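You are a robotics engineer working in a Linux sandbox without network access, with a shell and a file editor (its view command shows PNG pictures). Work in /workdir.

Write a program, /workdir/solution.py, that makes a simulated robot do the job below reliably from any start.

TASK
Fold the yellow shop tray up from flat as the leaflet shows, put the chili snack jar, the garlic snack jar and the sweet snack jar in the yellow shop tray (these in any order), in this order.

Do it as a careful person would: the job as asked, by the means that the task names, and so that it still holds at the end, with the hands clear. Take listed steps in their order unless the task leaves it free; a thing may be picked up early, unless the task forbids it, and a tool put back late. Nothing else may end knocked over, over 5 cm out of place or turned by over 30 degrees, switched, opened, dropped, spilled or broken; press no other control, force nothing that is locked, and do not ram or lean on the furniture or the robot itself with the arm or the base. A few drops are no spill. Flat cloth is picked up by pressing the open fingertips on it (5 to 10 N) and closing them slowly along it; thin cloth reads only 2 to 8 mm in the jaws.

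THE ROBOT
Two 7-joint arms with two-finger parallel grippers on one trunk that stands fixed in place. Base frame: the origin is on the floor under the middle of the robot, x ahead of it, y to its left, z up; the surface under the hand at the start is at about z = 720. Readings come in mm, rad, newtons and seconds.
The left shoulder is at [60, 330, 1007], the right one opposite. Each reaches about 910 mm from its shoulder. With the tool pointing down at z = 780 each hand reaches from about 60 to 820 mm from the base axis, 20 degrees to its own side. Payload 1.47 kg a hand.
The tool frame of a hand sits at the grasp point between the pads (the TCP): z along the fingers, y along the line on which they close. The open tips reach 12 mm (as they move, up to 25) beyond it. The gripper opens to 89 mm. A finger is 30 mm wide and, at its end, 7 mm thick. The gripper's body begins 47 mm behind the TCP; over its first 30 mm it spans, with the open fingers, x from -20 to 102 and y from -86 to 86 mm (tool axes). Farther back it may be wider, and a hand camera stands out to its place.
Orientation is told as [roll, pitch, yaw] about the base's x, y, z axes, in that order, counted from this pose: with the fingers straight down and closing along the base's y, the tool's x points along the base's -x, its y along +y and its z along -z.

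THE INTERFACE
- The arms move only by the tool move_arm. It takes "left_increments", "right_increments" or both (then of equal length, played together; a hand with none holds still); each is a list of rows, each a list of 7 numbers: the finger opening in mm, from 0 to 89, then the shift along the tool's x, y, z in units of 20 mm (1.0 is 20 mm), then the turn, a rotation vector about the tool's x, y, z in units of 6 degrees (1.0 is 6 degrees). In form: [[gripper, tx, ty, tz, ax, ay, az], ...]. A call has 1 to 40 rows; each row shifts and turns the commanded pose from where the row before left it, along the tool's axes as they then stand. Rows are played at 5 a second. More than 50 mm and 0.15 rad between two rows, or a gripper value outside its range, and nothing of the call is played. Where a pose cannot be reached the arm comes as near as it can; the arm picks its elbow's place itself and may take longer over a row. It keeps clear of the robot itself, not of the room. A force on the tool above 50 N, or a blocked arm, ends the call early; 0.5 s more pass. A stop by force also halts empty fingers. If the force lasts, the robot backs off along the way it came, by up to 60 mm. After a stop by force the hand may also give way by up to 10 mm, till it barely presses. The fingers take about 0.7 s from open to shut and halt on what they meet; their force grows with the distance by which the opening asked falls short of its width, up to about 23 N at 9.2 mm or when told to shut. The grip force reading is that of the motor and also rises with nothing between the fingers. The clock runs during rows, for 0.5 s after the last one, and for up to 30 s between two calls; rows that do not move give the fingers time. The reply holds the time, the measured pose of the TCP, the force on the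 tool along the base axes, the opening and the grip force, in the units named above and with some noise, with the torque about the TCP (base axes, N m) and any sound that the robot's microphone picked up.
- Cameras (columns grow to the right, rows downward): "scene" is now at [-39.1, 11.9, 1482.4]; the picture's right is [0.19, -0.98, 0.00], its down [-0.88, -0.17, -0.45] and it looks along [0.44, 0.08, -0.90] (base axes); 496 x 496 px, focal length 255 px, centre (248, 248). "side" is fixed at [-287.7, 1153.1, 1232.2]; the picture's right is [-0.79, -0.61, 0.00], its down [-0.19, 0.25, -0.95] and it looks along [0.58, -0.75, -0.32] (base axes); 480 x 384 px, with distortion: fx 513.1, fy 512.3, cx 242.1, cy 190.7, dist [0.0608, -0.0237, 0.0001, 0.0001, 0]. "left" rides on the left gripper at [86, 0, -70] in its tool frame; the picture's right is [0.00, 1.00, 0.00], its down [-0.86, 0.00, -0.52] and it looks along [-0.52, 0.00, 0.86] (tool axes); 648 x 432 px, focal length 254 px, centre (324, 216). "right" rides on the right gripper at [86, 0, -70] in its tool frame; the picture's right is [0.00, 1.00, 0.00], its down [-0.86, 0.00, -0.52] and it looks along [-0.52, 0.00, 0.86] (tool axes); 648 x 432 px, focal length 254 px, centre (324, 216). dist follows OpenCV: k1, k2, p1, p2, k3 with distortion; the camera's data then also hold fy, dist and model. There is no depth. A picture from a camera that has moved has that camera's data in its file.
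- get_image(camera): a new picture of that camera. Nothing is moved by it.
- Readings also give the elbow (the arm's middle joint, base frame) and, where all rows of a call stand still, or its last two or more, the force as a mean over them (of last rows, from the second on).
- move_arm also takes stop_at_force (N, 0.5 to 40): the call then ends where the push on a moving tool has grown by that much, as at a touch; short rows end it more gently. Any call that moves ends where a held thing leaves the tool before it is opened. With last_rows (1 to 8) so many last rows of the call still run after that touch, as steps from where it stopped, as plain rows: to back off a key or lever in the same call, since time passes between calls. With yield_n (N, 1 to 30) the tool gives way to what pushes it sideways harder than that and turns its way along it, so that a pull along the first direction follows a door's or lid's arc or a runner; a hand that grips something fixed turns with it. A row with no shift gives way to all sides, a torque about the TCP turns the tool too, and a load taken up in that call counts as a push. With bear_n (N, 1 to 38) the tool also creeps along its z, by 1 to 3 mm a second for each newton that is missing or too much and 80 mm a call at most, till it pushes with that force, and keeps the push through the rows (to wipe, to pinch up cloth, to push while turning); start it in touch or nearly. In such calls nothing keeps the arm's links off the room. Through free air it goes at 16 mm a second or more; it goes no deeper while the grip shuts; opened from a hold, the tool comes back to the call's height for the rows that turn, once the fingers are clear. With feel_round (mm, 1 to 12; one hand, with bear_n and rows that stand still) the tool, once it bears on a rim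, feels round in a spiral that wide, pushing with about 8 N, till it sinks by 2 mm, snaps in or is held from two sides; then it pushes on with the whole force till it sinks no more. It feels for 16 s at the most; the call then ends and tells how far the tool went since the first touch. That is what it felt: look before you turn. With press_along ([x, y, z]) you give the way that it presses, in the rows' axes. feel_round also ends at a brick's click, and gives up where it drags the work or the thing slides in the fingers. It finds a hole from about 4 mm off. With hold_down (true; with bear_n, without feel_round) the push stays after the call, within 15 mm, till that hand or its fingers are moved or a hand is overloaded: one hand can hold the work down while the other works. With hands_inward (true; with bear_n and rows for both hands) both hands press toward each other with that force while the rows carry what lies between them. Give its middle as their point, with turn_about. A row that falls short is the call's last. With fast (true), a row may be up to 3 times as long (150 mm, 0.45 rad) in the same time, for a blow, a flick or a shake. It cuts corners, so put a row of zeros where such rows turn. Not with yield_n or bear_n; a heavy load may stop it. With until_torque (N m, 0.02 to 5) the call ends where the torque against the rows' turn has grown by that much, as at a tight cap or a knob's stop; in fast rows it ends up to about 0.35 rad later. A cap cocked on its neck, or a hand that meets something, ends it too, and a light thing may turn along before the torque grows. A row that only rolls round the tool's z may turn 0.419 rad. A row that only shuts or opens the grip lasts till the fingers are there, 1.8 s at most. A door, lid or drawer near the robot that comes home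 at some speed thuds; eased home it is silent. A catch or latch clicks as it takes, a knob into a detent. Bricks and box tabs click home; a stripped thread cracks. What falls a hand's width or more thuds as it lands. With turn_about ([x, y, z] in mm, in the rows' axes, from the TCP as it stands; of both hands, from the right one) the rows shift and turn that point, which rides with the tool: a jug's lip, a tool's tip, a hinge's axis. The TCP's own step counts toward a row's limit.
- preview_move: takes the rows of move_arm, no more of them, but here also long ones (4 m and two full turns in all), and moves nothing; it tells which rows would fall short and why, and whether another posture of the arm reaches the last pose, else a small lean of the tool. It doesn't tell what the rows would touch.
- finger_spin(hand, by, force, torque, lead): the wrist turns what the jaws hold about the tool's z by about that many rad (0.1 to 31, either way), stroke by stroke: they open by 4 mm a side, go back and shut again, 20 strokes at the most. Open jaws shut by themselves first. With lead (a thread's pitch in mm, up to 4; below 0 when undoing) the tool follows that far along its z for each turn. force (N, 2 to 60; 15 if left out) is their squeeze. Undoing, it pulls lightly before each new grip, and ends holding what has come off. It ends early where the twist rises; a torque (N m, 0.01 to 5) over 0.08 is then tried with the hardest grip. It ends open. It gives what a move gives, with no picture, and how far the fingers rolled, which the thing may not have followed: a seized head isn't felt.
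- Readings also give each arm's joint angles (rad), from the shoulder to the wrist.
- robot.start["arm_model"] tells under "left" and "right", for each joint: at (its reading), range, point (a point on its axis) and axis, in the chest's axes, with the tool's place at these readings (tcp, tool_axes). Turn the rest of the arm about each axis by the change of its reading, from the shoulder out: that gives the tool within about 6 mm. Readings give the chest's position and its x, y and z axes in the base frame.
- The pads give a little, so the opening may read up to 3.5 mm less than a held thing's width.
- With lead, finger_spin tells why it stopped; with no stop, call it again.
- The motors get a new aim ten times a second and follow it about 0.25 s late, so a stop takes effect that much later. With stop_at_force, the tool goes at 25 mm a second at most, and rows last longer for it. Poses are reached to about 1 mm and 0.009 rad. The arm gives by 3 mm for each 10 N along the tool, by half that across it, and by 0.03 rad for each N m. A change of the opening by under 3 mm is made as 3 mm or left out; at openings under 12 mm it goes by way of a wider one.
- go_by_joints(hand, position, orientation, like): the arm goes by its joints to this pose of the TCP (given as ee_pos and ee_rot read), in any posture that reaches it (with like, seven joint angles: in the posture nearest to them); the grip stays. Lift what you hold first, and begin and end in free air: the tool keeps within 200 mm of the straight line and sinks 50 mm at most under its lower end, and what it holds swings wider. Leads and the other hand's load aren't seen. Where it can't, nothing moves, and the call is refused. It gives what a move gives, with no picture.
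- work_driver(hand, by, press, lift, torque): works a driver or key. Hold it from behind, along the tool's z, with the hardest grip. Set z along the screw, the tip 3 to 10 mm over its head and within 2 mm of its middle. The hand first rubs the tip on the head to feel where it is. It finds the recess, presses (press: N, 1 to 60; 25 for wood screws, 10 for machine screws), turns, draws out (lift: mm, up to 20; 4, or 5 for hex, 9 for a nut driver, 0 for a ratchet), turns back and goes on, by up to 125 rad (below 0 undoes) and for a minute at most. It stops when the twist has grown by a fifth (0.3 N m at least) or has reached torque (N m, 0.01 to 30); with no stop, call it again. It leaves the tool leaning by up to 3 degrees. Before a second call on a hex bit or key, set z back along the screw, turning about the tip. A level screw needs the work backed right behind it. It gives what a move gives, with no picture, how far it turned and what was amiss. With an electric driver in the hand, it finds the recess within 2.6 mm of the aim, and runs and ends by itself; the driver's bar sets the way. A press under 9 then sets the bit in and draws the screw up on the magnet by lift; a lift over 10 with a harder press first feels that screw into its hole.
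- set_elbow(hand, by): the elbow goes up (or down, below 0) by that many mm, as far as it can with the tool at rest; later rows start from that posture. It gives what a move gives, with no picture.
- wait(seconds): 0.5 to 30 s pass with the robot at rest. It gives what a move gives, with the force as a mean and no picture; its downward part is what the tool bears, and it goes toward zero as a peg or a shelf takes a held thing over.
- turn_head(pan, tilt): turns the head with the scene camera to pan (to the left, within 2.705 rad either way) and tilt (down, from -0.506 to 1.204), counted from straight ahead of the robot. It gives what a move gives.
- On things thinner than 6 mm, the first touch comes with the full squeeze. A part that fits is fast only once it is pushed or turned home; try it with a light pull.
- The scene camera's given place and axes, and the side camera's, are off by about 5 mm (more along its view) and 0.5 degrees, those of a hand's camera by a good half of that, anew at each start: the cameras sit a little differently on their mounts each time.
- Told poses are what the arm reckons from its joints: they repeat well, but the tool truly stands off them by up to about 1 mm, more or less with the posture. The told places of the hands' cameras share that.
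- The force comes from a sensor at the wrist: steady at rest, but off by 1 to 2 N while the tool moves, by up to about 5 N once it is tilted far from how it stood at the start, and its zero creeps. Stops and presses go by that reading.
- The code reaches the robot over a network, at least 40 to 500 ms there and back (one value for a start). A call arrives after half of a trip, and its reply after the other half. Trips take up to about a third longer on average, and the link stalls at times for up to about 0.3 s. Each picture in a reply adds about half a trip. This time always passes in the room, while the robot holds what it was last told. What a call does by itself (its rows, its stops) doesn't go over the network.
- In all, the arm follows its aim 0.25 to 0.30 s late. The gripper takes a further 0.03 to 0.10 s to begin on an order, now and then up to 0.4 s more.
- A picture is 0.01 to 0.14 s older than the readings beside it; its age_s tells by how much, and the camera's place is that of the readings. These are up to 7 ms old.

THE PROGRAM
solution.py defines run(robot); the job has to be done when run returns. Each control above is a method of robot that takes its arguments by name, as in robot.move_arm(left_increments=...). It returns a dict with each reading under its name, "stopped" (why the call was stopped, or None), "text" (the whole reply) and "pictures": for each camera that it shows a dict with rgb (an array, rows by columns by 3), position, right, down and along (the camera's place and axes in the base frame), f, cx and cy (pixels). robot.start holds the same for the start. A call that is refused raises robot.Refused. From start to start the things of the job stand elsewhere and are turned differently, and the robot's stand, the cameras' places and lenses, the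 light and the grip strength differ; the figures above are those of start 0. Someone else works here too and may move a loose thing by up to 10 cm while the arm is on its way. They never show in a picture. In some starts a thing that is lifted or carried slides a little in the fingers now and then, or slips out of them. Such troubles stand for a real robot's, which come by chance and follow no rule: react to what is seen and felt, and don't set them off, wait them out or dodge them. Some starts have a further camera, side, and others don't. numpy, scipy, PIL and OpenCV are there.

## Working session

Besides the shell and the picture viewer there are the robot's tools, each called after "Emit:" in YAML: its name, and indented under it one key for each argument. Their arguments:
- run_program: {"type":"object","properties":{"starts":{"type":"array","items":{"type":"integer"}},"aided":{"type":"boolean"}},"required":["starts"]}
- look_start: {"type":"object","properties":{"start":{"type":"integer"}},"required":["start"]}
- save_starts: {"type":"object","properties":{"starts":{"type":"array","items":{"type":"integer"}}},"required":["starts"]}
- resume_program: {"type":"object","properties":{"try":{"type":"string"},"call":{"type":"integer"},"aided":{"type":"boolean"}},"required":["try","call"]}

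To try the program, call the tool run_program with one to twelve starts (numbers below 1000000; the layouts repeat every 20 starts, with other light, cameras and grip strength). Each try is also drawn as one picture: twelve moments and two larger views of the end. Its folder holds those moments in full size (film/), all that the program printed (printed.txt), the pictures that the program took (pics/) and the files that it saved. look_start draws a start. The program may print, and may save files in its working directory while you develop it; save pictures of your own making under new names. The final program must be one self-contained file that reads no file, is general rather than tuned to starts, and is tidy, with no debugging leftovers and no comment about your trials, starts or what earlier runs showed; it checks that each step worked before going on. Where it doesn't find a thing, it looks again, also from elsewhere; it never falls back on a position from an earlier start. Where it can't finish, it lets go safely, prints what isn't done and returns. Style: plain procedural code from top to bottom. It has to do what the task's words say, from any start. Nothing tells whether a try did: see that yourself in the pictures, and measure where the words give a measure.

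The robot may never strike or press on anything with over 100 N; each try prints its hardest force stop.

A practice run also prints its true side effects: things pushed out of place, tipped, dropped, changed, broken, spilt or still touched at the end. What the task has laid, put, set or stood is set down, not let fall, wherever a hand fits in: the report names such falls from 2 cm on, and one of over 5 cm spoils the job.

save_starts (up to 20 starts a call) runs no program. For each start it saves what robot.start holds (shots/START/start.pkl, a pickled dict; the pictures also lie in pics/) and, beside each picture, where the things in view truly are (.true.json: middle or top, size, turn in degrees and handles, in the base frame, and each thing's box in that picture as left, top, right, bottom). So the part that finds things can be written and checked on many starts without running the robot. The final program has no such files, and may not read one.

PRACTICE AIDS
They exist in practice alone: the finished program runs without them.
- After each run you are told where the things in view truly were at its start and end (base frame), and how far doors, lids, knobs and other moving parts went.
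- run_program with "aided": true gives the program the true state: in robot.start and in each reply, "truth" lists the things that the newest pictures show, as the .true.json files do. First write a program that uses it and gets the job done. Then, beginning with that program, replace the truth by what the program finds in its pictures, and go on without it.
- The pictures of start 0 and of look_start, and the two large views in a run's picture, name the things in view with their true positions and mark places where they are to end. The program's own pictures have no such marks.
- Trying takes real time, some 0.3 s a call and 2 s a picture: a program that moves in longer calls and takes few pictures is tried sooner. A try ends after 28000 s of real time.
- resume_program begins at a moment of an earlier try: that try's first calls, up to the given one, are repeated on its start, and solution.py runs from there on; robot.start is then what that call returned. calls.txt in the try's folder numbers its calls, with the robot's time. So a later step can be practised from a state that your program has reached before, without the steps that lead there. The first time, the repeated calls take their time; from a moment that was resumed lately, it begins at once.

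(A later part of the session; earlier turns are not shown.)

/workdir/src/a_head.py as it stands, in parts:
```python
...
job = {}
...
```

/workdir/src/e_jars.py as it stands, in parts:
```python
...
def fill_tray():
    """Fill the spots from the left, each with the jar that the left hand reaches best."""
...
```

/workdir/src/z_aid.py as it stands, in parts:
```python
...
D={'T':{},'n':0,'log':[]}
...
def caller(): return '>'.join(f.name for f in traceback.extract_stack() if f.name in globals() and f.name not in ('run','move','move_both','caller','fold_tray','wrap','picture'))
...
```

```bash
cd /workdir && cat an.py && python3 an.py '046' 2>&1 | cut -c1-260 | head -120
```

```text
import re,glob,sys,collections,numpy as np
for f in sorted(glob.glob(f'runs/{sys.argv[1]}*/trace.txt')):
    L=open(f).read().split('\n'); M=[l for l in L if l.startswith('   m')]; J=[l for l in L if l.startswith('   j')]
    q=[(abs(float(b)),abs(float(a)),l.split()[1],l.split()[3][-18:]) for l in M for a,b in re.findall(r'q(-?[\d.]+),(-?[\d.]+)',l)] or [(0,0,0,0)]
    F=[(float(re.search(r' (-?\d\.\d\d) \[',l).group(1)),np.hypot(*map(float,(re.search(r'err \[(.*?)\]',l) or [0,'0 0'])[1].split()[:2])),l.split()[1]) for l in L if l.startswith('FIT') and 'survey' not in l and 'make_room' not in l]
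    C=[(int(l.split('CLOSE')[1]),l.split()[3][-18:]) for l in M if 'CLOSE' in l]
    n=lambda s:sum(s in l for l in M)
    print(f[5:-10],'q2min',min(q)[::2],min(q)[3],'q1max',max(x[1] for x in q),'dq',max([float(x) for l in J for x in re.findall(r'dq ([\d.]+)',l)] or [0]),'dp',max([float(x) for l in J for x in re.findall(r'dp ([\d.]+)',l)] or [0]),'| share',min(F or [(0,0,0)])[::2],'err %.1f@%s'%max([x[1:] for x in F] or [(0,0)]),'| close',min(C or [0]),'| under',n('get_under>touch'),'ears',n('bend_ear')//2,'locks',n('lock_flap>touch'),'takes',n('take_jar>over'),'jars',sum('STEP' in l and 'place_jar' in l for l in L),'brace',[re.search(r'\[.*?([\d.]+) *\] F\[.*?(-?[\d.]+) *\]',l).groups() for l in M if 'brace l' in l][-1:])
046_start21 q2min (0.26, '149') raise_flap q1max 2.5 dq 0.11 dp 1.9 | share (0.7, '120') err 2.8@151 | close (7, 'fold_ears>bend_ear') | under 4 ears 5 locks 2 takes 3 jars 3 brace [('51.8', '6.6')]
046_start25 q2min (0.25, '150') raise_flap q1max 2.4 dq 0.11 dp 1.1 | share (0.73, '286') err 2.4@152 | close (8, 'fold_ears>bend_ear') | under 4 ears 5 locks 2 takes 3 jars 3 brace [('51.1', '6.8')]
046_start30 q2min (0.05, '260') e_jar>release>rise q1max 2.6 dq 0.1 dp 1.8 | share (0.67, '276') err 3.5@161 | close (6, 'lose_end>roll_flap') | under 4 ears 5 locks 2 takes 3 jars 3 brace [('52.', '6.7')]
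046_start33 q2min (0.1, '244') e_jar>release>rise q1max 2.6 dq 0.1 dp 1.4 | share (0.68, '153') err 3.0@143 | close (6, 'fold_ears>bend_ear') | under 4 ears 5 locks 2 takes 4 jars 5 brace [('50.9', '6.4')]
046_start34 q2min (0.03, '264') e_jar>release>rise q1max 2.4 dq 0.11 dp 1.4 | share (0.67, '134') err 1.7@144 | close (6, 'fold_ears>bend_ear') | under 4 ears 5 locks 2 takes 3 jars 4 brace [('52.5', '6.2')]
046_start36 q2min (0.28, '150') raise_flap q1max 2.3 dq 0.11 dp 1.1 | share (0.62, '87') err 5.1@152 | close (7, 'fold_ears>bend_ear') | under 4 ears 5 locks 2 takes 3 jars 3 brace [('51.8', '6.9')]
046_start37 q2min (0.07, '254') e_jar>release>rise q1max 2.6 dq 0.11 dp 1.1 | share (0.64, '165') err 3.3@155 | close (6, 'lose_end>roll_flap') | under 4 ears 5 locks 2 takes 3 jars 4 brace [('51.9', '6.6')]
046_start39 q2min (0.02, '260') e_jar>release>rise q1max 2.4 dq 0.11 dp 1.8 | share (0.73, '276') err 3.1@144 | close (6, 'fold_ears>bend_ear') | under 4 ears 5 locks 2 takes 3 jars 3 brace [('51.8', '6.1')]
```

View /workdir/runs/046_start36/film.png

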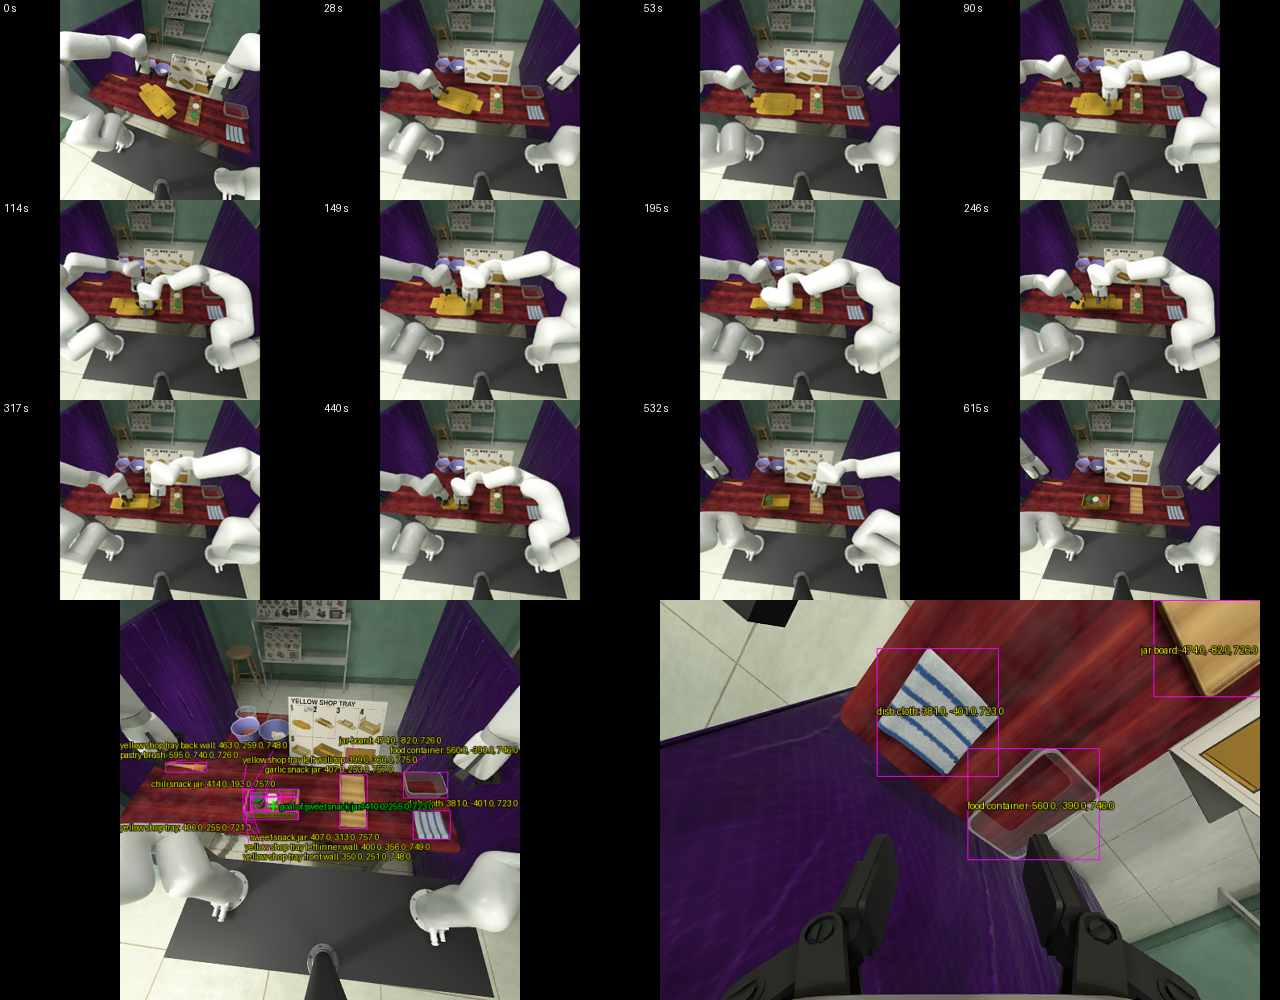

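```bash
cd /workdir && awk '/STEP.*place_jar/{p=1} p' runs/046_start33/trace.txt | cut -c1-210 | sed 's/fill_tray>//; s/place_jar>//; s/real_run>//' | head -110
```

```text
STEP 226 470.4 place_jar ('sweet', -59)
   j 227 472.0 over_jar>travel left [-1.8, 0.8, 2.1, 2.4, -0.7, 1.3, -1.8] dq 0.04 dp 1.4 sw 43 None
   j 228 474.0 over_jar>travel left [-0.9, 0.7, 1.7, 2.2, -0.8, 1.1, -1.5] dq 0.01 dp 0.3 sw 42 None
   j 229 476.2 over_jar>travel left [0.1, 0.8, 1.0, 1.6, -0.8, 1.2, -1.5] dq 0.03 dp 0.7 sw 43 None
   m 230 477.9 over_jar l [-333.7   62.   121. ] F[-0.4 -0.3 -0.1] g80 s43 q0.1,0.83 
LID 231 left sweet 7.9 [ 430.2 -141.5  791. ] [431.0, -140.0, 758.0]
   j 232 479.3 take_jar>over_jar>travel left [0.2, 0.8, 1.0, 1.6, -0.8, 1.2, -1.5] dq 0.03 dp 0.1 sw 44 None
   m 233 480.4 take_jar>over_jar l [-336.8   54.8  121.1] F[-0.  -0.1  0. ] g80 s44 q0.1,0.84 
   m 234 481.8 take_jar l [-337.    54.8   85.1] F[-0.2 -0.1  0.4] g80 s43 q0.2,0.88 
   m 235 484.5 take_jar l [-336.8   54.5   40.8] F[-0.1 -0.1  0. ] g80 s44 q0.2,0.94 
   m 236 486.6 take_jar l [-336.9   54.4   33.8] F[-0.1  0.   0. ] g49 s44 q0.2,0.94 
   m 237 488.5 stand_jar>rise l [-337.2   54.5  122.5] F[-0.4 -0.2 -0.8] g49 s42 q0.2,0.81 
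   m 238 492.6 stand_jar>hover l [-58.9  -2.2 121. ] F[-0.3 -0.1 -0.5] g49 s11 q-0.7,0.19 
FIT 239 stand_jar>hover>look>after_fit l 0.88 [461.8 198.2 -85.8] err [ 0.8 -0.8 -0.1] wL 90/89 wR 90/89 eL-1 90/90 eL1 90 eR-1 90/90 eR1 90/90 fL0 90/90 fL1 90/81 fL2 90/98 fR0 90/90 fR1 90
   m 240 495.3 stand_jar l [ 59.4  -3.  122. ] F[-0.4 -0.5 -0.4] g49 s-6 q-0.9,-0.11 
   m 241 499.0 stand_jar>touch_down l [58.9 -2.2 48. ] F[-0.5 -0.4 -0.4] g49 s12 q-0.8,0.23 
   m 242 502.1 stand_jar>touch_down l [59.1 -2.2 33.1] F[-0.4 -0.1  0. ] g49 s14 q-0.8,0.29 
   m 243 503.5 release l [59.1 -2.2 36.3] F[-0.3 -0.3  0. ] g66 s14 q-0.8,0.29 
   m 244 505.4 release>rise l [ 59.1  -2.7 119.9] F[-0.5 -0.2 -0.2] g66 s-6 q-0.9,-0.10 
LID 245 left sweet 6.6 [460.3 256.3 791. ] [460.0, 258.0, 757.0]
STEP 245 505.4 place_jar ('garlic', 0)
   m 246 507.1 park>rise l [ 58.5  -3.1 149.4] F[-0.5 -0.2 -0.1] g66 s-11 q-0.9,-0.20 
   j 247 509.3 park>travel left [-1.9, 0.7, 2.0, 2.4, -0.7, 1.3, -1.5] dq 0.04 dp 0.5 sw 43 None
   j 248 511.2 park>travel left [-2.3, 0.6, 2.1, 2.2, -0.6, 1.3, -2.3] dq 0.04 dp 0.3 sw 38 None
   j 249 512.9 over_jar>travel right [-1.7, 0.6, 1.9, 2.3, -0.6, 1.1, -2.1] dq 0.05 dp 0.5 sw 33 None
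   j 250 514.9 over_jar>travel right [-0.7, 0.5, 1.2, 2.1, -0.6, 1.0, -2.1] dq 0.01 dp 0.6 sw 31 None
   m 251 516.4 over_jar r [347.4  27.7 120.6] F[ 0.1 -0.3 -0.2] g80 s31 q-0.7,0.53 
LID 252 right garlic 9.8 [ 519.  -147.2  791. ] [519.0, -147.0, 758.0]
   j 253 517.8 take_jar>over_jar>travel right [-0.7, 0.5, 1.2, 2.1, -0.6, 1.0, -2.1] dq 0.01 dp 1.1 sw 31 None
   m 254 519.0 take_jar>over_jar r [348.   31.7 120.5] F[-0.1 -0.3  0.1] g80 s31 q-0.7,0.54 
   m 255 521.1 take_jar r [350.1  32.9  86.1] F[-0.1 -0.4  0. ] g80 s33 q-0.7,0.60 
   m 256 523.8 take_jar r [349.3  32.6  42.2] F[-0.4 -0.1 -0.1] g80 s35 q-0.6,0.67 
   m 257 525.3 take_jar r [349.2  32.6  35.1] F[-0.1 -0.8  2.2] g49 s35 q-0.6,0.67 
   m 258 527.4 stand_jar>rise r [349.1  32.8 123.4] F[-0.4 -0.3 -0.3] g49 s30 q-0.7,0.52 
   m 259 530.5 stand_jar>hover r [160.3   1.8 120.4] F[-0.3 -0.7 -0.5] g49 s26 q-0.0,0.56 
FIT 260 stand_jar>hover>look>after_fit r 0.74 [461.4 197.5 -85.9] err [ 0.4 -1.4 -0. ] wL 90/89 wR 90/89 eL-1 90/90 eL1 90 eR-1 90/90 eR1 90/90 fL0 90 fL1 90/81 fL2 90/98 fR0 90/90 fR1 90/81
   m 261 533.6 stand_jar r [  0.8   1.2 119.8] F[-0.2 -0.3 -0.4] g49 s36 q0.5,0.92 
   m 262 537.3 stand_jar>touch_down r [ 0.8  1.1 46.7] F[ 0.4 -0.4 -0.1] g49 s36 q0.5,1.00 
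   m 263 540.3 stand_jar>touch_down r [ 0.1  1.7 34.2] F[ 0.1 -0.1  0.3] g49 s36 q0.5,1.02 
   m 264 541.6 release r [ 1.2  1.7 37.2] F[-0.1 -0.1 -0.1] g66 s36 q0.5,1.02 
   m 265 543.6 release>rise r [  0.3   1.6 119.7] F[-0.1 -0.4  0.1] g66 s35 q0.5,0.91 
LID 266 right garlic 12.6 [462.2 198.8 791. ] [463.0, 199.0, 757.0]
STEP 266 543.6 place_jar ('chili', 59)
   j 267 546.6 over_jar>travel right [-0.0, 0.7, 0.9, 1.6, -0.6, 1.1, -1.3] dq 0.01 dp 1.1 sw 32 None
   j 268 548.6 over_jar>travel right [-0.4, 0.7, 0.9, 1.8, -0.6, 1.0, -2.2] dq 0.01 dp 0.5 sw 32 None
   m 269 549.9 over_jar r [358.3 110.7 120.5] F[-0.3 -0.3  0.2] g80 s32 q-0.4,0.65 
LID 270 right chili 4.0 [ 605.4 -154.2  791. ] [607.0, -154.0, 758.0]
   j 271 551.6 take_jar>over_jar>travel right [-0.4, 0.7, 0.9, 1.7, -0.6, 1.1, -2.2] dq 0.00 dp 1.2 sw 33 None
   m 272 552.8 take_jar>over_jar r [360.2 118.7 120.7] F[-0.3 -0.4 -0.2] g80 s33 q-0.4,0.67 
   m 273 554.3 take_jar r [361.7 117.7  85.1] F[0.  0.  0.1] g80 s33 q-0.4,0.72 
   m 274 557.1 take_jar r [361.5 117.8  41.3] F[-0.2 -0.5  0.3] g80 s34 q-0.4,0.79 
   m 275 559.6 take_jar r [362.8 117.7  32.5] F[-0.1  0.   0.1] g0 s34 q-0.4,0.79 
   m 276 561.4 take_jar>release r [362.6 117.7  37.3] F[0.1 0.1 0. ] g66 s34 q-0.4,0.79 
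   m 277 563.3 take_jar>release>rise r [362.4 117.9 121.1] F[-0.  -0.4 -0.5] g66 s31 q-0.4,0.65 
STEP 277 563.3 place_jar ('chili', 59)
   j 278 564.2 over_jar>travel right [-0.4, 0.7, 0.9, 1.7, -0.6, 1.0, -2.2] dq 0.01 dp 0.5 sw 32 None
   m 279 565.6 over_jar r [361.6 118.2 121.2] F[ 0.2 -0.3  0.3] g80 s32 q-0.4,0.66 
LID 280 right chili 0.2 None [513.0, -150.0, 758.0]
   m 281 567.3 sight_jar>park>rise r [361.3 118.3 150.3] F[-0.3 -0.1 -0.4] g80 s31 q-0.4,0.62 
   j 282 569.5 sight_jar>park>travel right [-1.5, 0.5, 1.7, 2.1, -0.6, 1.1, -2.1] dq 0.04 dp 0.6 sw 33 None
   j 283 571.5 sight_jar>park>travel right [-2.4, 0.6, 2.2, 2.3, -0.5, 1.3, -2.2] dq 0.10 dp 0.5 sw 34 None
LID 286 scene chili 5.2 [ 508.6 -146.8  791. ] [513.0, -150.0, 758.0]
STEP 286 573.9 place_jar ('chili', 59)
   j 287 576.6 over_jar>travel right [-1.7, 0.6, 1.9, 2.3, -0.6, 1.1, -2.1] dq 0.05 dp 0.6 sw 33 None
   j 288 578.6 over_jar>travel right [-0.8, 0.5, 1.2, 2.1, -0.6, 1.0, -2.0] dq 0.02 dp 0.6 sw 31 None
   m 289 579.7 over_jar r [346.8  22.2 121.4] F[-0.2  0.   0. ] g80 s31 q-0.8,0.53 
LID 290 right chili 7.2 [ 512.1 -150.   791. ] [513.0, -150.0, 758.0]
   j 291 581.1 take_jar>over_jar>travel right [-0.8, 0.5, 1.2, 2.1, -0.6, 1.0, -2.1] dq 0.01 dp 0.5 sw 31 None
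   m 292 582.3 take_jar>over_jar r [350.4  26.1 121.3] F[-0.3 -0.2 -0.1] g80 s31 q-0.8,0.53 
   m 293 583.7 take_jar r [350.3  24.5  84.2] F[-0.2 -0.2 -0.1] g80 s32 q-0.7,0.58 
   m 294 586.5 take_jar r [350.5  25.1  40.3] F[-0.2 -0.2  0.3] g80 s34 q-0.6,0.66 
   m 295 588.5 take_jar r [350.6  25.1  33.3] F[-0.4 -0.1  0.3] g49 s34 q-0.6,0.66 
   m 296 590.4 stand_jar>rise r [350.6  24.8 122.2] F[ 0.   0.  -0.2] g49 s30 q-0.8,0.50 
   m 297 593.5 stand_jar>hover r [159.8   2.1 121.1] F[ 0.   0.  -0.5] g49 s26 q-0.0,0.56 
FIT 298 stand_jar>hover>look>after_fit r 0.74 [461.7 197.5 -85.8] err [ 0.7 -1.4  0. ] wL 90/89 wR 90/89 eL-1 90/90 eL1 90 eR-1 90/90 eR1 90/90 fL0 90 fL1 90/81 fL2 90/98 fR0 90/90 fR1 90/81
   m 299 596.1 stand_jar r [ 59.2   2.1 120.4] F[ 0.   0.1 -0.5] g49 s33 q0.3,0.77 
   m 300 599.9 stand_jar>touch_down r [58.9  2.2 47.4] F[-0.2 -0.3 -0.4] g49 s34 q0.3,0.87 
   m 301 603.3 stand_jar>touch_down r [58.6  2.9 32.1] F[-0.1  0.   0.6] g49 s34 q0.3,0.89 
   m 302 604.7 release r [58.6  2.9 35.3] F[ 0.1 -0.   0.1] g66 s34 q0.3,0.89 
   m 303 606.6 release>rise r [ 59.1   2.2 119.9] F[ 0.   0.2 -0.1] g66 s32 q0.3,0.76 
LID 304 right chili 5.0 [469.4 138.9 791. ] [469.0, 138.0, 757.0]
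   m 305 609.5 hover>stand_by l [140.3 -40.1 125.1] F[-0.8 -0.2 -0.1] g66 s9 q-1.4,0.15 r [139.9 -39.6 125.6] F[-0.1  0.2  0. ] g66 s23 q0.0,0.49 
   j 306 612.3 hover>stand_by>travel left [-1.5, 0.7, 1.6, 2.3, -0.8, 1.0, -0.6] dq 0.02 dp 0.4 sw 42 None
   j 307 614.6 hover>stand_by>travel left [-1.5, 0.7, 1.6, 2.3, -0.8, 1.0, 0.6] dq 0.04 dp 0.6 sw 40 None
   j 308 617.2 hover>stand_by>travel right [-0.1, 0.6, 1.0, 1.9, -0.6, 1.0, -2.0] dq 0.01 dp 0.3 sw 31 None
FIT 310 hover>look>after_fit lr 0.89 [461.1 198.6 -85.9] err [ 0.2 -0.4 -0.1] wL 90/89 wR 90 eL-1 90/90 eL1 90/90 eR-1 90/90 eR1 90/90 fL0 90/90 fL1 90/81 fL2 90/98 fR0 90/90 fR1 90/81 fR2 90/98
   m 311 619.3 check_jars>park>rise l [138.9 -40.4 150.2] F[-0.5 -0.2 -0.3] g66 s40 q-1.6,0.65 
   j 312 621.8 check_jars>park>travel left [-2.0, 0.7, 1.9, 2.3, -0.7, 1.2, -0.8] dq 0.02 dp 0.6 sw 43 None
   j 313 624.4 check_jars>park>travel left [-2.3, 0.6, 2.1, 2.2, -0.6, 1.3, -2.3] dq 0.05 dp 0.8 sw 38 None
   m 314 625.7 check_jars>park>rise r [141.1 -39.2 150.1] F[-0.2  0.  -0.1] g66 s30 q-0.1,0.55 
   j 315 627.8 check_jars>park>travel right [-1.1, 0.5, 1.8, 2.3, -0.6, 1.1, -1.9] dq 0.03 dp 0.3 sw 32 None
   j 316 629.6 check_jars>park>travel right [-1.9, 0.6, 2.2, 2.4, -0.5, 1.2, -2.0] dq 0.08 dp 0.6 sw 33 None
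   j 317 631.0 check_jars>park>travel right [-2.4, 0.6, 2.2, 2.3, -0.5, 1.3, -2.2] dq 0.10 dp 1.0 sw 34 None
LID 320 scene sweet 4.2 [455.6 255.3 791. ] [460.0, 258.0, 757.0]
LID 320 scene garlic 13.9 [463.4 198.6 791. ] [463.0, 199.0, 757.0]
LID 320 scene chili 3.6 [464.6 136.4 791. ] [469.0, 138.0, 757.0]
Done: the tray is folded and the three jars stand in it.
END 320 633.4 4
```

```bash
cd /workdir && cat > dist.py <<'E'
import re,glob,numpy as np
for f in sorted(glob.glob('runs/04*/trace.txt')):
    last={}; held=False; out=[]; td=[]
    for l in open(f):
        if 'stand_jar' in l: held=True
        if 'stand_jar>touch_down' in l: td.append(re.search(r'([\d.]+) *\] F',l).group(1))
        m=re.match(r'LID (\d+) (\w+) (\w+) .*\[(-?[\d.]+), (-?[\d.]+), ([\d.]+)\]$',l.strip())
        if m:
            n=m.group(3); p=np.array([float(m.group(4)),float(m.group(5))])
            if n in last and np.linalg.norm(p-last[n][0])>4 and not (held and np.linalg.norm(p-last[n][0])>150): out.append((n,last[n][1],m.group(1),(p-last[n][0]).tolist()))
            last[n]=(p,m.group(1)); held=False
    print(f[5:-10],out,td[1::2])
E
python3 dist.py; cat mkres.py; ls
```

```text
040_start11 [] []
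040_start15 [] ['32.9', '31.9', '44.3']
040_start2 [('sweet', '230', '238', [39.0, -4.0])] ['32.8']
041_start1 [('chili', '22', '33', [-24.0, -100.0]), ('garlic', '43', '54', [-25.0, -98.0]), ('sweet', '60', '71', [-24.0, -100.0])] ['37.3', '36.3', '37.2']
041_start10 [('chili', '26', '37', [-25.0, -100.0]), ('garlic', '47', '58', [-24.0, -98.0]), ('sweet', '64', '75', [-26.0, -100.0])] []
041_start13 [('chili', '26', '37', [-26.0, -100.0]), ('garlic', '47', '58', [-24.0, -99.0])] []
041_start17 [('chili', '26', '37', [-25.0, -97.0]), ('garlic', '47', '58', [-24.0, -97.0]), ('sweet', '70', '81', [-25.0, -100.0])] ['36.9']
041_start18 [('chili', '26', '37', [-25.0, -100.0]), ('garlic', '47', '58', [-25.0, -102.0]), ('sweet', '64', '75', [-26.0, -100.0]), ('sweet', '146', '159', [3.0, 5.0])] ['36.9', '36.6', '36.1', '33.1']
041_start3 [('chili', '26', '37', [-24.0, -100.0]), ('garlic', '47', '58', [-25.0, -100.0]), ('sweet', '64', '75', [-25.0, -100.0])] []
041_start4 [('chili', '22', '33', [-25.0, -100.0]), ('garlic', '43', '54', [-25.0, -99.0]), ('sweet', '60', '71', [-25.0, -100.0])] ['35.4', '36.', '37.4']
041_start5 [('chili', '26', '37', [-25.0, -100.0]), ('garlic', '47', '58', [-24.0, -101.0]), ('sweet', '70', '81', [-24.0, -99.0])] ['36.1']
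042_start0 [] []
042_start11 [] []
042_start18 [] ['32.6', '32.2', '31.8']
042_start7 [] ['32.7', '31.7', '31.4']
043_start0 [] []
044_start20 [('garlic', '218', '235', [-53.0, -21.0])] ['33.7', '33.3', '32.5']
044_start23 [] []
044_start24 [] ['41.7', '32.3', '32.5']
044_start26 [] ['32.3', '32.5', '33.9']
044_start28 [('chili', '215', '248', [-30.0, -1.0])] ['32.7', '32.4', '33.4']
044_start29 [] ['31.8', '32.7', '32.9']
044_start31 [] []
044_start32 [] ['32.4', '35.9', '33.4']
045_start22 [] ['32.', '32.7', '32.3']
045_start23 [] ['31.5', '33.', '32.4']
045_start31 [] ['32.1', '32.8', '32.3']
045_start35 [] ['33.2', '32.3', '33.']
046_start21 [] ['32.7', '32.6', '32.7']
046_start25 [] ['32.2', '32.7', '33.2']
046_start30 [] ['32.6', '32.8', '32.1']
046_start33 [('chili', '270', '280', [-94.0, 4.0])] ['33.1', '34.2', '32.1']
046_start34 [] ['32.9', '33.', '32.7']
046_start36 [] ['32.6', '32.3', '31.9']
046_start37 [('garlic', '235', '262', [-81.0, 8.0])] ['32.8', '31.6', '33.1']
046_start39 [] ['32.2', '32.5', '32.6']
import sys,pickle,glob,base64
# mkres.py run call body.py : solution.py that restores the job at that call and runs body()
run,call,body=sys.argv[1],int(sys.argv[2]),sys.argv[3]
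L=pickle.load(open(f'runs/{run}/log.pkl','rb')); J=[e for e in L if e[0]=='job' and e[1]==call][0][2]
s=''.join(open(f).read() for f in sorted(glob.glob('src/[a-e]_*.py'))+['src/z_aid.py'])
s+=f'''
def state(tag,*cams):
    for c in cams or HANDS: job['robot'].get_image(camera=c)
    r=job['reply']=job['robot'].wait(seconds=0.5)
    p=true_place(); tr={{NAMES[n[17:]]:x['now'] for n,x in D['T'].items() if n[17:] in NAMES}}
    print('STATE',tag,None if p is None else p-[job['tray'][k] for k in PLACE],' '.join('%s %.1f'%(short(k),tr[k]) for k in FOLDS if abs(tr.get(k,0))>1),*['| %s %s F%s'%(h[0],tip(h),force(h)) for h in HANDS])
def real_run(robot):
    job.update(pickle.loads({J!r}),robot=robot,reply=robot.start); D['n']={call}
    job['reply']=robot.wait(seconds=0.5)
    body()
'''+open(body).read()
open('solution.py','w').write(s)
an.py
dev
dist.py
ed.py
ik.py
lay.py
lay2.py
lay3.py
mkres.py
mos.py
pics
pv.py
rect.py
rp.py
runs
shots
solution.py
src
start0
sw.py
t_col.py
t_ik.py
t_ik2.py
t_lid.py
t_lid2.py
t_see.py
t_see2.py
tt.py
v
```

```bash
cd /workdir && cat > dev/drop.py <<'E'
PLAN=[('stand_jar>rise',1),None,('stand_jar>hover',7),None,('stand_jar>touch_down',2),None]
def body():
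    spy=job['robot']; real=spy.r
    class R:
        start=real.start; Refused=real.Refused
        def __getattr__(s,name):
            def call(**k):
                if name=='move_arm' and job['carrier']:
                    if D.get('seen') is not job['way_back']: D['seen']=job['way_back']; D['plan']=PLAN.pop(0) if PLAN else None
                    p=D['plan']
                    if p and p[0] in caller():
                        rows=k[job['carrier']+'_increments']; D['plan']=None; print('DROP',p,len(rows))
                        rows[min(p[1],len(rows)-2)][0]=60.0
                return getattr(real,name)(**k)
            return call
    spy.r=R()
    fill_tray(); print('Done')
E
python3 mkres.py 046_start33 226 dev/drop.py
```

```text
(no output)
```

Emit:
resume_program:
  try: "046_start33"
  call: 226
  aided: true

```text
start 33: the program ran to its end; ended at 614 s after 91 calls; force stops 0; side effects: jar chili was dropped, not set down; chili snack jar was let fall 10 cm into its place; picture: runs/047_start33/film.png
truly, at the start (base frame, mm): yellow shop tray middle [491.0, 167.0, 721.0], turned -110.0 degrees; chili snack jar middle [607.0, -154.0, 758.0], turned -95.0 degrees; yellow shop tray inside top [495.0, 165.0, 723.0], turned -110.0 degrees; garlic snack jar middle [519.0, -147.0, 758.0], turned -95.0 degrees; sweet snack jar middle [431.0, -140.0, 758.0], turned -95.0 degrees; jar board middle [519.0, -147.0, 726.0], turned -95.0 degrees; yellow shop tray front wall middle [413.0, 196.0, 721.0], turned to -0.0 degrees (shut 90.0, open 0.0); yellow shop tray right front ear middle [369.0, 74.0, 721.0], turned to 0.0 degrees (shut 90.0, open 0.0); yellow shop tray right outer wall middle [444.0, 40.0, 721.0], turned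 to 0.0 degrees (shut 90.0, open 0.0); yellow shop tray left front ear middle [460.0, 317.0, 721.0], turned to -0.0 degrees (shut 90.0, open 0.0); yellow shop tray back wall middle [569.0, 138.0, 721.0], turned to -0.0 degrees (shut 90.0, open 0.0); yellow shop tray left outer wall middle [538.0, 293.0, 721.0], turned to 0.0 degrees (shut 90.0, open 0.0); yellow shop tray right wall top middle [433.0, 12.0, 721.0], turned to -0.0 degrees (shut 90.0, open 0.0); yellow shop tray right inner wall middle [423.0, -15.0, 721.0], turned to -0.0 degrees (shut 90.0, open 0.0); yellow shop tray right back ear middle [522.0, 17.0, 721.0], turned to -0.0 degrees (shut 90.0, open 0.0); yellow shop tray left wall top middle [548.0, 321.0, 721.0], turned to -0.0 degrees (shut 90.0, open 0.0)
truly, at the end (base frame, mm): yellow shop tray middle [456.0, 202.0, 721.0], turned -86.0 degrees; chili snack jar middle [547.0, 19.0, 745.0], turned -54.0 degrees; yellow shop tray inside top [460.0, 202.0, 723.0], turned -86.0 degrees; garlic snack jar middle [460.0, 202.0, 757.0], turned -167.0 degrees; sweet snack jar middle [454.0, 260.0, 757.0], turned -15.0 degrees; dish cloth middle [431.0, -451.0, 723.0], its own corners [[494.0, -507.0, 721.0], [495.0, -500.0, 723.0], [492.0, -500.0, 724.0], [489.0, -505.0, 725.0]], 27% lying open; yellow shop tray left wall top middle [449.0, 307.0, 775.0], turned to 82.0 degrees (shut 90.0, open 0.0); yellow shop tray left outer wall middle [448.0, 310.0, 748.0], turned to 89.5 degrees (shut 90.0, open 0.0); yellow shop tray left front ear middle [417.0, 305.0, 747.0], turned to 89.5 degrees (shut 90.0, open 0.0); yellow shop tray left inner wall middle [449.0, 303.0, 749.0], turned to 97.2 degrees (shut 90.0, open 0.0); yellow shop tray left back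 ear middle [481.0, 309.0, 747.0], turned to 89.5 degrees (shut 90.0, open 0.0); food container middle [610.0, -440.0, 746.0], turned 94.0 degrees; yellow shop tray front wall middle [400.0, 198.0, 748.0], turned to 90.2 degrees (shut 90.0, open 0.0); yellow shop tray back wall middle [513.0, 206.0, 748.0], turned to 89.3 degrees (shut 90.0, open 0.0); pastry brush middle [645.0, 690.0, 726.0], turned -94.0 degrees; jar board middle [519.0, -147.0, 726.0], turned -95.0 degrees
truly, parts that move: yellow shop tray front wall turns from 90 (shut) to 0 (open) degrees: -0 at the start, -0 to 135.8 on the way, 90.2 at the end; yellow shop tray right front ear turns from 90 (shut) to 0 (open) degrees: 0 at the start, -2.7 to 158.2 on the way, 89.5 at the end; yellow shop tray right outer wall turns from 90 (shut) to 0 (open) degrees: 0 at the start, -0.1 to 90.5 on the way, 89.5 at the end; yellow shop tray left front ear turns from 90 (shut) to 0 (open) degrees: -0 at the start, -2.7 to 160.2 on the way, 89.5 at the end; yellow shop tray back wall turns from 90 (shut) to 0 (open) degrees: -0 at the start, -0 to 135.2 on the way, 89.3 at the end; yellow shop tray left outer wall turns from 90 (shut) to 0 (open) degrees: 0 at the start, 0 to 90.5 on the way, 89.5 at the end; yellow shop tray right wall top turns from 90 (shut) to 0 (open) degrees: -0 at the start, -0 to 99.1 on the way, 81.4 at the end; yellow shop tray right inner wall turns from 90 (shut) to 0 (open) degrees: -0 at the start, -0 to 100.6 on the way, 97.8 at the end
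TROUBLE the chili jar is not to be seen standing
END 317 613.3 4
```

```bash
cd /workdir && grep -v '^   j' runs/047_start33/trace.txt | cut -c1-330 | sed 's/fill_tray>//; s/place_jar>//; s/real_run>//; s/body>//; s/ wL.*//' | head -100
```

```text
LID 230 scene sweet 2.8 [ 427.2 -137.   791. ] [431.0, -140.0, 758.0]
LID 230 scene garlic 9.5 [ 519.  -145.8  791. ] [519.0, -147.0, 758.0]
LID 230 scene chili 4.8 [ 601.6 -152.   791. ] [607.0, -154.0, 758.0]
STEP 231 472.4 place_jar ('sweet', -59)
   m 235 479.7 over_jar l [-333.7   62.4  121.1] F[-0.3 -0.1 -0.1] g80 s44 q0.1,0.83 
LID 236 left sweet 7.6 [ 430.2 -140.8  791. ] [431.0, -140.0, 758.0]
   m 238 482.2 take_jar>over_jar l [-336.1   55.5  121.4] F[-0.2  0.  -0.1] g80 s44 q0.1,0.84 
   m 239 483.5 take_jar l [-336.4   55.    84.4] F[-0.2 -0.1  0. ] g80 s44 q0.2,0.88 
   m 240 486.2 take_jar l [-336.    54.7   39.7] F[-0.5 -0.1  0. ] g80 s44 q0.2,0.94 
   m 241 488.3 take_jar l [-336.2   54.3   33.1] F[-0.1 -0.2 -0.3] g49 s44 q0.2,0.95 
DROP ('stand_jar>rise', 1) 6
   m 242 490.2 stand_jar>rise l [-336.3   54.5  121.7] F[-0.2 -0.2 -0.8] g50 s42 q0.2,0.81 
   m 243 494.3 stand_jar>hover l [-59.2  -1.  121.4] F[-0.4 -0.3 -0.5] g50 s10 q-0.7,0.18 
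FIT 244 stand_jar>hover>look>after_fit l 0.86 [457.1 201.1 -85.7] err [ 0.9 -0.9  0.1]
   m 245 497.1 stand_jar l [ 59.3  -0.8 121.5] F[-0.4 -0.2 -0.6] g50 s-8 q-0.9,-0.14 
   m 246 500.4 stand_jar>touch_down l [58.6 -1.1 64.8] F[0.  0.  1.3] g50 s7 q-0.9,0.13 
   m 247 501.8 release l [59.5 -1.2 68. ] F[-0.4 -0.1 -0.1] g66 s7 q-0.9,0.13 
   m 248 503.3 release>rise l [ 59.5  -1.3 120.1] F[-0.3 -0.2 -0.4] g66 s-8 q-0.9,-0.14 
LID 249 left sweet 6.3 [455.2 258.6 791. ] [454.0, 260.0, 757.0]
STEP 249 503.3 place_jar ('garlic', 0)
   m 250 505.1 park>rise l [ 58.9  -1.1 150.4] F[-0.4 -0.1 -0.4] g66 s-13 q-0.9,-0.24 
   m 255 514.9 over_jar r [350.2  31.6 121.5] F[-0.  -0.3 -0.3] g80 s31 q-0.7,0.53 
LID 256 right garlic 10.1 [ 518.2 -147.2  791. ] [519.0, -147.0, 758.0]
   m 258 517.4 take_jar>over_jar r [350.9  34.5 121.5] F[-0.2 -0.4 -0.1] g80 s31 q-0.7,0.54 
   m 259 519.5 take_jar r [353.3  35.9  85. ] F[-0.1  0.1 -0.3] g80 s33 q-0.7,0.59 
   m 260 522.2 take_jar r [353.7  36.   40.5] F[-0.2 -0.1  0.1] g80 s34 q-0.6,0.67 
   m 261 523.8 take_jar r [353.7  36.   33.4] F[-0.3  0.   0.2] g49 s34 q-0.6,0.67 
   m 262 525.8 stand_jar>rise r [353.3  35.8 121.8] F[-0.1  0.1 -0.7] g49 s30 q-0.7,0.52 
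   m 263 529.0 stand_jar>hover r [159.1   3.  121.4] F[-0.  -0.4 -0.8] g49 s26 q0.0,0.55 
FIT 264 stand_jar>hover>look>after_fit r 0.72 [457.  200.4 -85.9] err [ 0.7 -1.6  0.1]
   m 265 532.3 stand_jar r [ -0.2   3.3 121.8] F[-0.1 -0.1 -0.3] g49 s36 q0.5,0.91 
   m 266 536.0 stand_jar>touch_down r [-0.1  3.2 48.2] F[-0.3 -0.1 -0.5] g49 s36 q0.5,0.99 
   m 267 539.5 stand_jar>touch_down r [-0.5  3.1 32.3] F[-0.1  0.   0.3] g49 s36 q0.5,1.02 
   m 268 541.1 release r [-0.5  3.  35.5] F[0.3 0.3 0. ] g66 s36 q0.5,1.02 
   m 269 543.2 release>rise r [ -0.2   2.7 119.9] F[-0.5 -0.3 -0.1] g66 s35 q0.5,0.91 
LID 270 right garlic 13.1 [459.8 203.  791. ] [460.0, 202.0, 757.0]
STEP 270 543.2 place_jar ('chili', 59)
   m 273 549.7 over_jar r [362.2 115.1 121.1] F[-0.5  0.2  0. ] g80 s32 q-0.5,0.65 
LID 274 right chili 5.2 [ 605.4 -154.2  791. ] [607.0, -154.0, 758.0]
   m 276 552.3 take_jar>over_jar r [364.  122.7 120.9] F[-0.2 -0.3 -0.2] g80 s32 q-0.4,0.66 
   m 277 554.4 take_jar r [364.5 123.4  86.2] F[-0.1 -0.2 -0.1] g80 s32 q-0.4,0.71 
   m 278 557.9 take_jar r [365.  122.5  41.5] F[-0.  -0.3  0.2] g80 s33 q-0.4,0.78 
   m 279 559.6 take_jar r [364.5 122.7  32.8] F[-0.2 -0.2  0.1] g0 s33 q-0.4,0.78 
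   m 280 561.4 take_jar>release r [364.6 122.7  37.6] F[-0.1 -0.1  0. ] g66 s33 q-0.4,0.78 
   m 281 563.3 take_jar>release>rise r [364.7 122.5 120.9] F[ 0.3 -0.4  0. ] g66 s31 q-0.4,0.65 
STEP 281 563.3 place_jar ('chili', 59)
   m 283 565.6 over_jar r [364.6 122.4 121.1] F[ 0.2 -0.3  0.2] g80 s31 q-0.4,0.65 
LID 284 right chili 0.2 None [513.0, -151.0, 758.0]
   m 285 567.4 sight_jar>park>rise r [364.1 122.4 150.1] F[-0.4 -0.1 -0.3] g80 s30 q-0.4,0.61 
LID 290 scene chili 5.0 [ 508.6 -148.2  791. ] [513.0, -151.0, 758.0]
STEP 290 573.7 place_jar ('chili', 59)
   m 293 579.5 over_jar r [351.5  26.7 121.1] F[-0.1  0.2  0. ] g80 s31 q-0.8,0.53 
LID 294 right chili 7.6 [ 512.1 -151.5  791. ] [513.0, -151.0, 758.0]
   m 296 582.0 take_jar>over_jar r [354.7  29.8 121. ] F[-0.4 -0.1  0.1] g80 s31 q-0.8,0.53 
   m 297 583.4 take_jar r [355.6  29.2  85.7] F[-0.2 -0.2  0.2] g80 s33 q-0.7,0.59 
   m 298 586.1 take_jar r [355.1  30.1  41.2] F[ 0.1 -0.1  0.1] g80 s34 q-0.6,0.66 
   m 299 587.6 take_jar r [355.   30.1  34.2] F[-0.2  0.   0.4] g49 s34 q-0.6,0.66 
   m 300 589.5 stand_jar>rise r [354.9  29.5 122.6] F[-0.2 -0.5 -0.3] g49 s30 q-0.8,0.51 
DROP ('stand_jar>hover', 7) 12
   m 301 592.6 stand_jar>hover r [160.5   3.5 119.1] F[-0.2  0.1  0.1] g0 s26 q-0.0,0.56 
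NOTE 301 stand_jar>hover ['heard: thud']
The chili jar slipped out of the fingers.
   m 302 594.4 release r [160.8   3.  123.9] F[-0.2  0.2  0.2] g66 s26 q-0.0,0.56 
   m 303 595.5 release>rise r [160.8   3.  124. ] F[-0.2  0.   0.3] g66 s26 q-0.0,0.56 
LID 304 right chili 0.3 None [547.0, 19.0, 745.0]
   m 305 597.3 sight_jar>park>rise r [160.5   3.1 150.1] F[ 0.2 -0.1  0.1] g66 s25 q-0.0,0.52 
LID 311 scene chili 1.0 None [547.0, 19.0, 745.0]
LID 314 scene chili 1.0 None [547.0, 19.0, 745.0]
LID 317 scene chili 0.8 None [547.0, 19.0, 745.0]
TROUBLE the chili jar is not to be seen standing
END 317 613.3 4
```

```bash
cd /workdir && grep -h NOTE runs/04[2-6]*/trace.txt | sed -E 's/NOTE [0-9]+ //; s/real_run>//; s/[0-9.]+/#/g' | cut -c1-200 | sort | uniq -c | sort -rn | head -30; grep -h STEP runs/046_start36/trace.txt; grep -h EAR runs/046*/trace.txt | awk '{printf "%s/%s ", $5, $6} END {print ""}'; grep -h LID runs/04[4-6]*/trace.txt | awk '{k=$3" "$4; if($6!="None"){ if(!(k in m)||$5<m[k]) m[k]=$5; n[k]++} else {z[k]=z[k]" "$5}} END{for(k in m) print k, n[k], "min", m[k], "none:", z[k]}'
```

```text
     39 close_end>lock_flap>touch_down ['heard: click, click']
     26 let_up ['stopped in row # (right hand): the held thing left the tool; the commanded pose is now the measured one']
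     23 let_up ['stopped in row # (left hand): the held thing left the tool; the commanded pose is now the measured one']
     18 close_end>let_up ['stopped in row # (right hand): the held thing left the tool; the commanded pose is now the measured one']
     10 make_room>rise ['stopped in row # (left hand): the held thing left the tool; the commanded pose is now the measured one']
      8 close_end>roll_flap ['stopped in row # (right hand): the held thing left the tool; the commanded pose is now the measured one']
      5 close_end>lock_flap ['heard: click, click']
      1 make_room ['stopped in row # (left hand): the force on the tool passed its limit at # N (the readings are from after the stop); the commanded pose is now the measured one']
      1 fill_tray>place_jar>stand_jar ['right hand out of reach, approached as far as the arm can: row # (row #: the arm would meet the other arm; short by # mm and # rad)']
      1 fill_tray>place_jar>stand_jar ['right hand out of reach, approached as far as the arm can: row # (row #: joint # at its end (# is at the shoulder); short by # mm and # rad)']
      1 close_end>roll_flap ['stopped in row # (left hand): the held thing left the tool; the commanded pose is now the measured one']
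      1 close_end>lock_flap ['stopped in row # (right hand): the held thing left the tool; the commanded pose is now the measured one']
STEP 50 83.7 fold_wall ('left', -20, (100, -46))
STEP 78 143.5 fold_wall ('right', 60, (25, -36))
STEP 104 200.1 fold_ears ('left',)
STEP 125 246.2 fold_ears ('right',)
STEP 142 286.4 raise_flap ('right',)
STEP 156 321.4 close_end ('right',)
STEP 156 321.4 brace ('left',)
STEP 190 387.7 raise_flap ('left',)
STEP 200 416.7 close_end ('left',)
STEP 233 482.6 place_jar ('sweet', -59)
STEP 252 517.6 place_jar ('garlic', 0)
STEP 273 555.4 place_jar ('chili', 59)
90/[90.1] 94/[93.5] 90/[91.0] 90/[91.5] 90/[90.8] 92/[92.6] 90/[90.2] 92/[91.9] 90/[90.7] 90/[91.8] 90/[91.1] 90/[91.7] 90/[90.1] 92/[93.6] 90/[92.0] 90/[92.3] 90/[90.0] 92/[93.3] 90/[91.4] 92/[93.6] 90/[90.9] 92/[92.7] 90/[91.4] 90/[91.6] 90/[91.1] 92/[92.4] 90/[91.4] 90/[92.1] 90/[90.7] 92/[92.9] 90/[91.4] 90/[91.5] 
scene garlic 58 min 9.8 none: 
left chili 3 min 1.9 none: 
right garlic 28 min 8.4 none:  0.8
right sweet 11 min 3.7 none: 
scene sweet 57 min 2.3 none: 
left garlic 11 min 8.1 none: 
right chili 36 min 3.9 none:  0.2
left sweet 27 min 4.4 none: 
scene chili 58 min 2.8 none: 
```

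Emit:
save_starts:
  starts: [1000,1001,1002,1003,1004,1005,1006,1007,1008,1009,1010,1011,1012,1013,1014,1015,1016,1017,1018,1019]

```text
shots/1000: start.pkl, pics/000_scene.true.json, pics/000_right.true.json, pics/000_left.true.json, pics/000_side.true.json
shots/1001: start.pkl, pics/000_scene.true.json, pics/000_right.true.json, pics/000_left.true.json, pics/000_side.true.json
shots/1002: start.pkl, pics/000_scene.true.json, pics/000_right.true.json, pics/000_left.true.json, pics/000_side.true.json
shots/1003: start.pkl, pics/000_scene.true.json, pics/000_right.true.json, pics/000_left.true.json, pics/000_side.true.json
shots/1004: start.pkl, pics/000_scene.true.json, pics/000_right.true.json, pics/000_left.true.json, pics/000_side.true.json
shots/1005: start.pkl, pics/000_scene.true.json, pics/000_right.true.json, pics/000_left.true.json, pics/000_side.true.json
shots/1006: start.pkl, pics/000_scene.true.json, pics/000_right.true.json, pics/000_left.true.json, pics/000_side.true.json
shots/1007: start.pkl, pics/000_scene.true.json, pics/000_right.true.json, pics/000_left.true.json, pics/000_side.true.json
shots/1008: start.pkl, pics/000_scene.true.json, pics/000_right.true.json, pics/000_left.true.json, pics/000_side.true.json
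shots/1009: start.pkl, pics/000_scene.true.json, pics/000_right.true.json, pics/000_left.true.json, pics/000_side.true.json
shots/1010: start.pkl, pics/000_scene.true.json, pics/000_right.true.json, pics/000_left.true.json, pics/000_side.true.json
shots/1011: start.pkl, pics/000_scene.true.json, pics/000_right.true.json, pics/000_left.true.json, pics/000_side.true.json
shots/1012: start.pkl, pics/000_scene.true.json, pics/000_right.true.json, pics/000_left.true.json, pics/000_side.true.json
shots/1013: start.pkl, pics/000_scene.true.json, pics/000_right.true.json, pics/000_left.true.json, pics/000_side.true.json
shots/1014: start.pkl, pics/000_scene.true.json, pics/000_right.true.json, pics/000_left.true.json, pics/000_side.true.json
shots/1015: start.pkl, pics/000_scene.true.json, pics/000_right.true.json, pics/000_left.true.json, pics/000_side.true.json
shots/1016: start.pkl, pics/000_scene.true.json, pics/000_right.true.json, pics/000_left.true.json, pics/000_side.true.json
shots/1017: start.pkl, pics/000_scene.true.json, pics/000_right.true.json, pics/000_left.true.json, pics/000_side.true.json
shots/1018: start.pkl, pics/000_scene.true.json, pics/000_right.true.json, pics/000_left.true.json, pics/000_side.true.json
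shots/1019: start.pkl, pics/000_scene.true.json, pics/000_right.true.json, pics/000_left.true.json, pics/000_side.true.json
```

Emit:
save_starts:
  starts: [2000,2001,2002,2003,2004,2005,2006,2007,2008,2009,2010,2011,2012,2013,2014,2015,2016,2017,2018,2019]

```text
shots/2000: start.pkl, pics/000_scene.true.json, pics/000_right.true.json, pics/000_left.true.json, pics/000_side.true.json
shots/2001: start.pkl, pics/000_scene.true.json, pics/000_right.true.json, pics/000_left.true.json, pics/000_side.true.json
shots/2002: start.pkl, pics/000_scene.true.json, pics/000_right.true.json, pics/000_left.true.json, pics/000_side.true.json
shots/2003: start.pkl, pics/000_scene.true.json, pics/000_right.true.json, pics/000_left.true.json, pics/000_side.true.json
shots/2004: start.pkl, pics/000_scene.true.json, pics/000_right.true.json, pics/000_left.true.json, pics/000_side.true.json
shots/2005: start.pkl, pics/000_scene.true.json, pics/000_right.true.json, pics/000_left.true.json, pics/000_side.true.json
shots/2006: start.pkl, pics/000_scene.true.json, pics/000_right.true.json, pics/000_left.true.json, pics/000_side.true.json
shots/2007: start.pkl, pics/000_scene.true.json, pics/000_right.true.json, pics/000_left.true.json, pics/000_side.true.json
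shots/2008: start.pkl, pics/000_scene.true.json, pics/000_right.true.json, pics/000_left.true.json, pics/000_side.true.json
shots/2009: start.pkl, pics/000_scene.true.json, pics/000_right.true.json, pics/000_left.true.json, pics/000_side.true.json
shots/2010: start.pkl, pics/000_scene.true.json, pics/000_right.true.json, pics/000_left.true.json, pics/000_side.true.json
shots/2011: start.pkl, pics/000_scene.true.json, pics/000_right.true.json, pics/000_left.true.json, pics/000_side.true.json
shots/2012: start.pkl, pics/000_scene.true.json, pics/000_right.true.json, pics/000_left.true.json, pics/000_side.true.json
shots/2013: start.pkl, pics/000_scene.true.json, pics/000_right.true.json, pics/000_left.true.json, pics/000_side.true.json
shots/2014: start.pkl, pics/000_scene.true.json, pics/000_right.true.json, pics/000_left.true.json, pics/000_side.true.json
shots/2015: start.pkl, pics/000_scene.true.json, pics/000_right.true.json, pics/000_left.true.json, pics/000_side.true.json
shots/2016: start.pkl, pics/000_scene.true.json, pics/000_right.true.json, pics/000_left.true.json, pics/000_side.true.json
shots/2017: start.pkl, pics/000_scene.true.json, pics/000_right.true.json, pics/000_left.true.json, pics/000_side.true.json
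shots/2018: start.pkl, pics/000_scene.true.json, pics/000_right.true.json, pics/000_left.true.json, pics/000_side.true.json
shots/2019: start.pkl, pics/000_scene.true.json, pics/000_right.true.json, pics/000_left.true.json, pics/000_side.true.json
```

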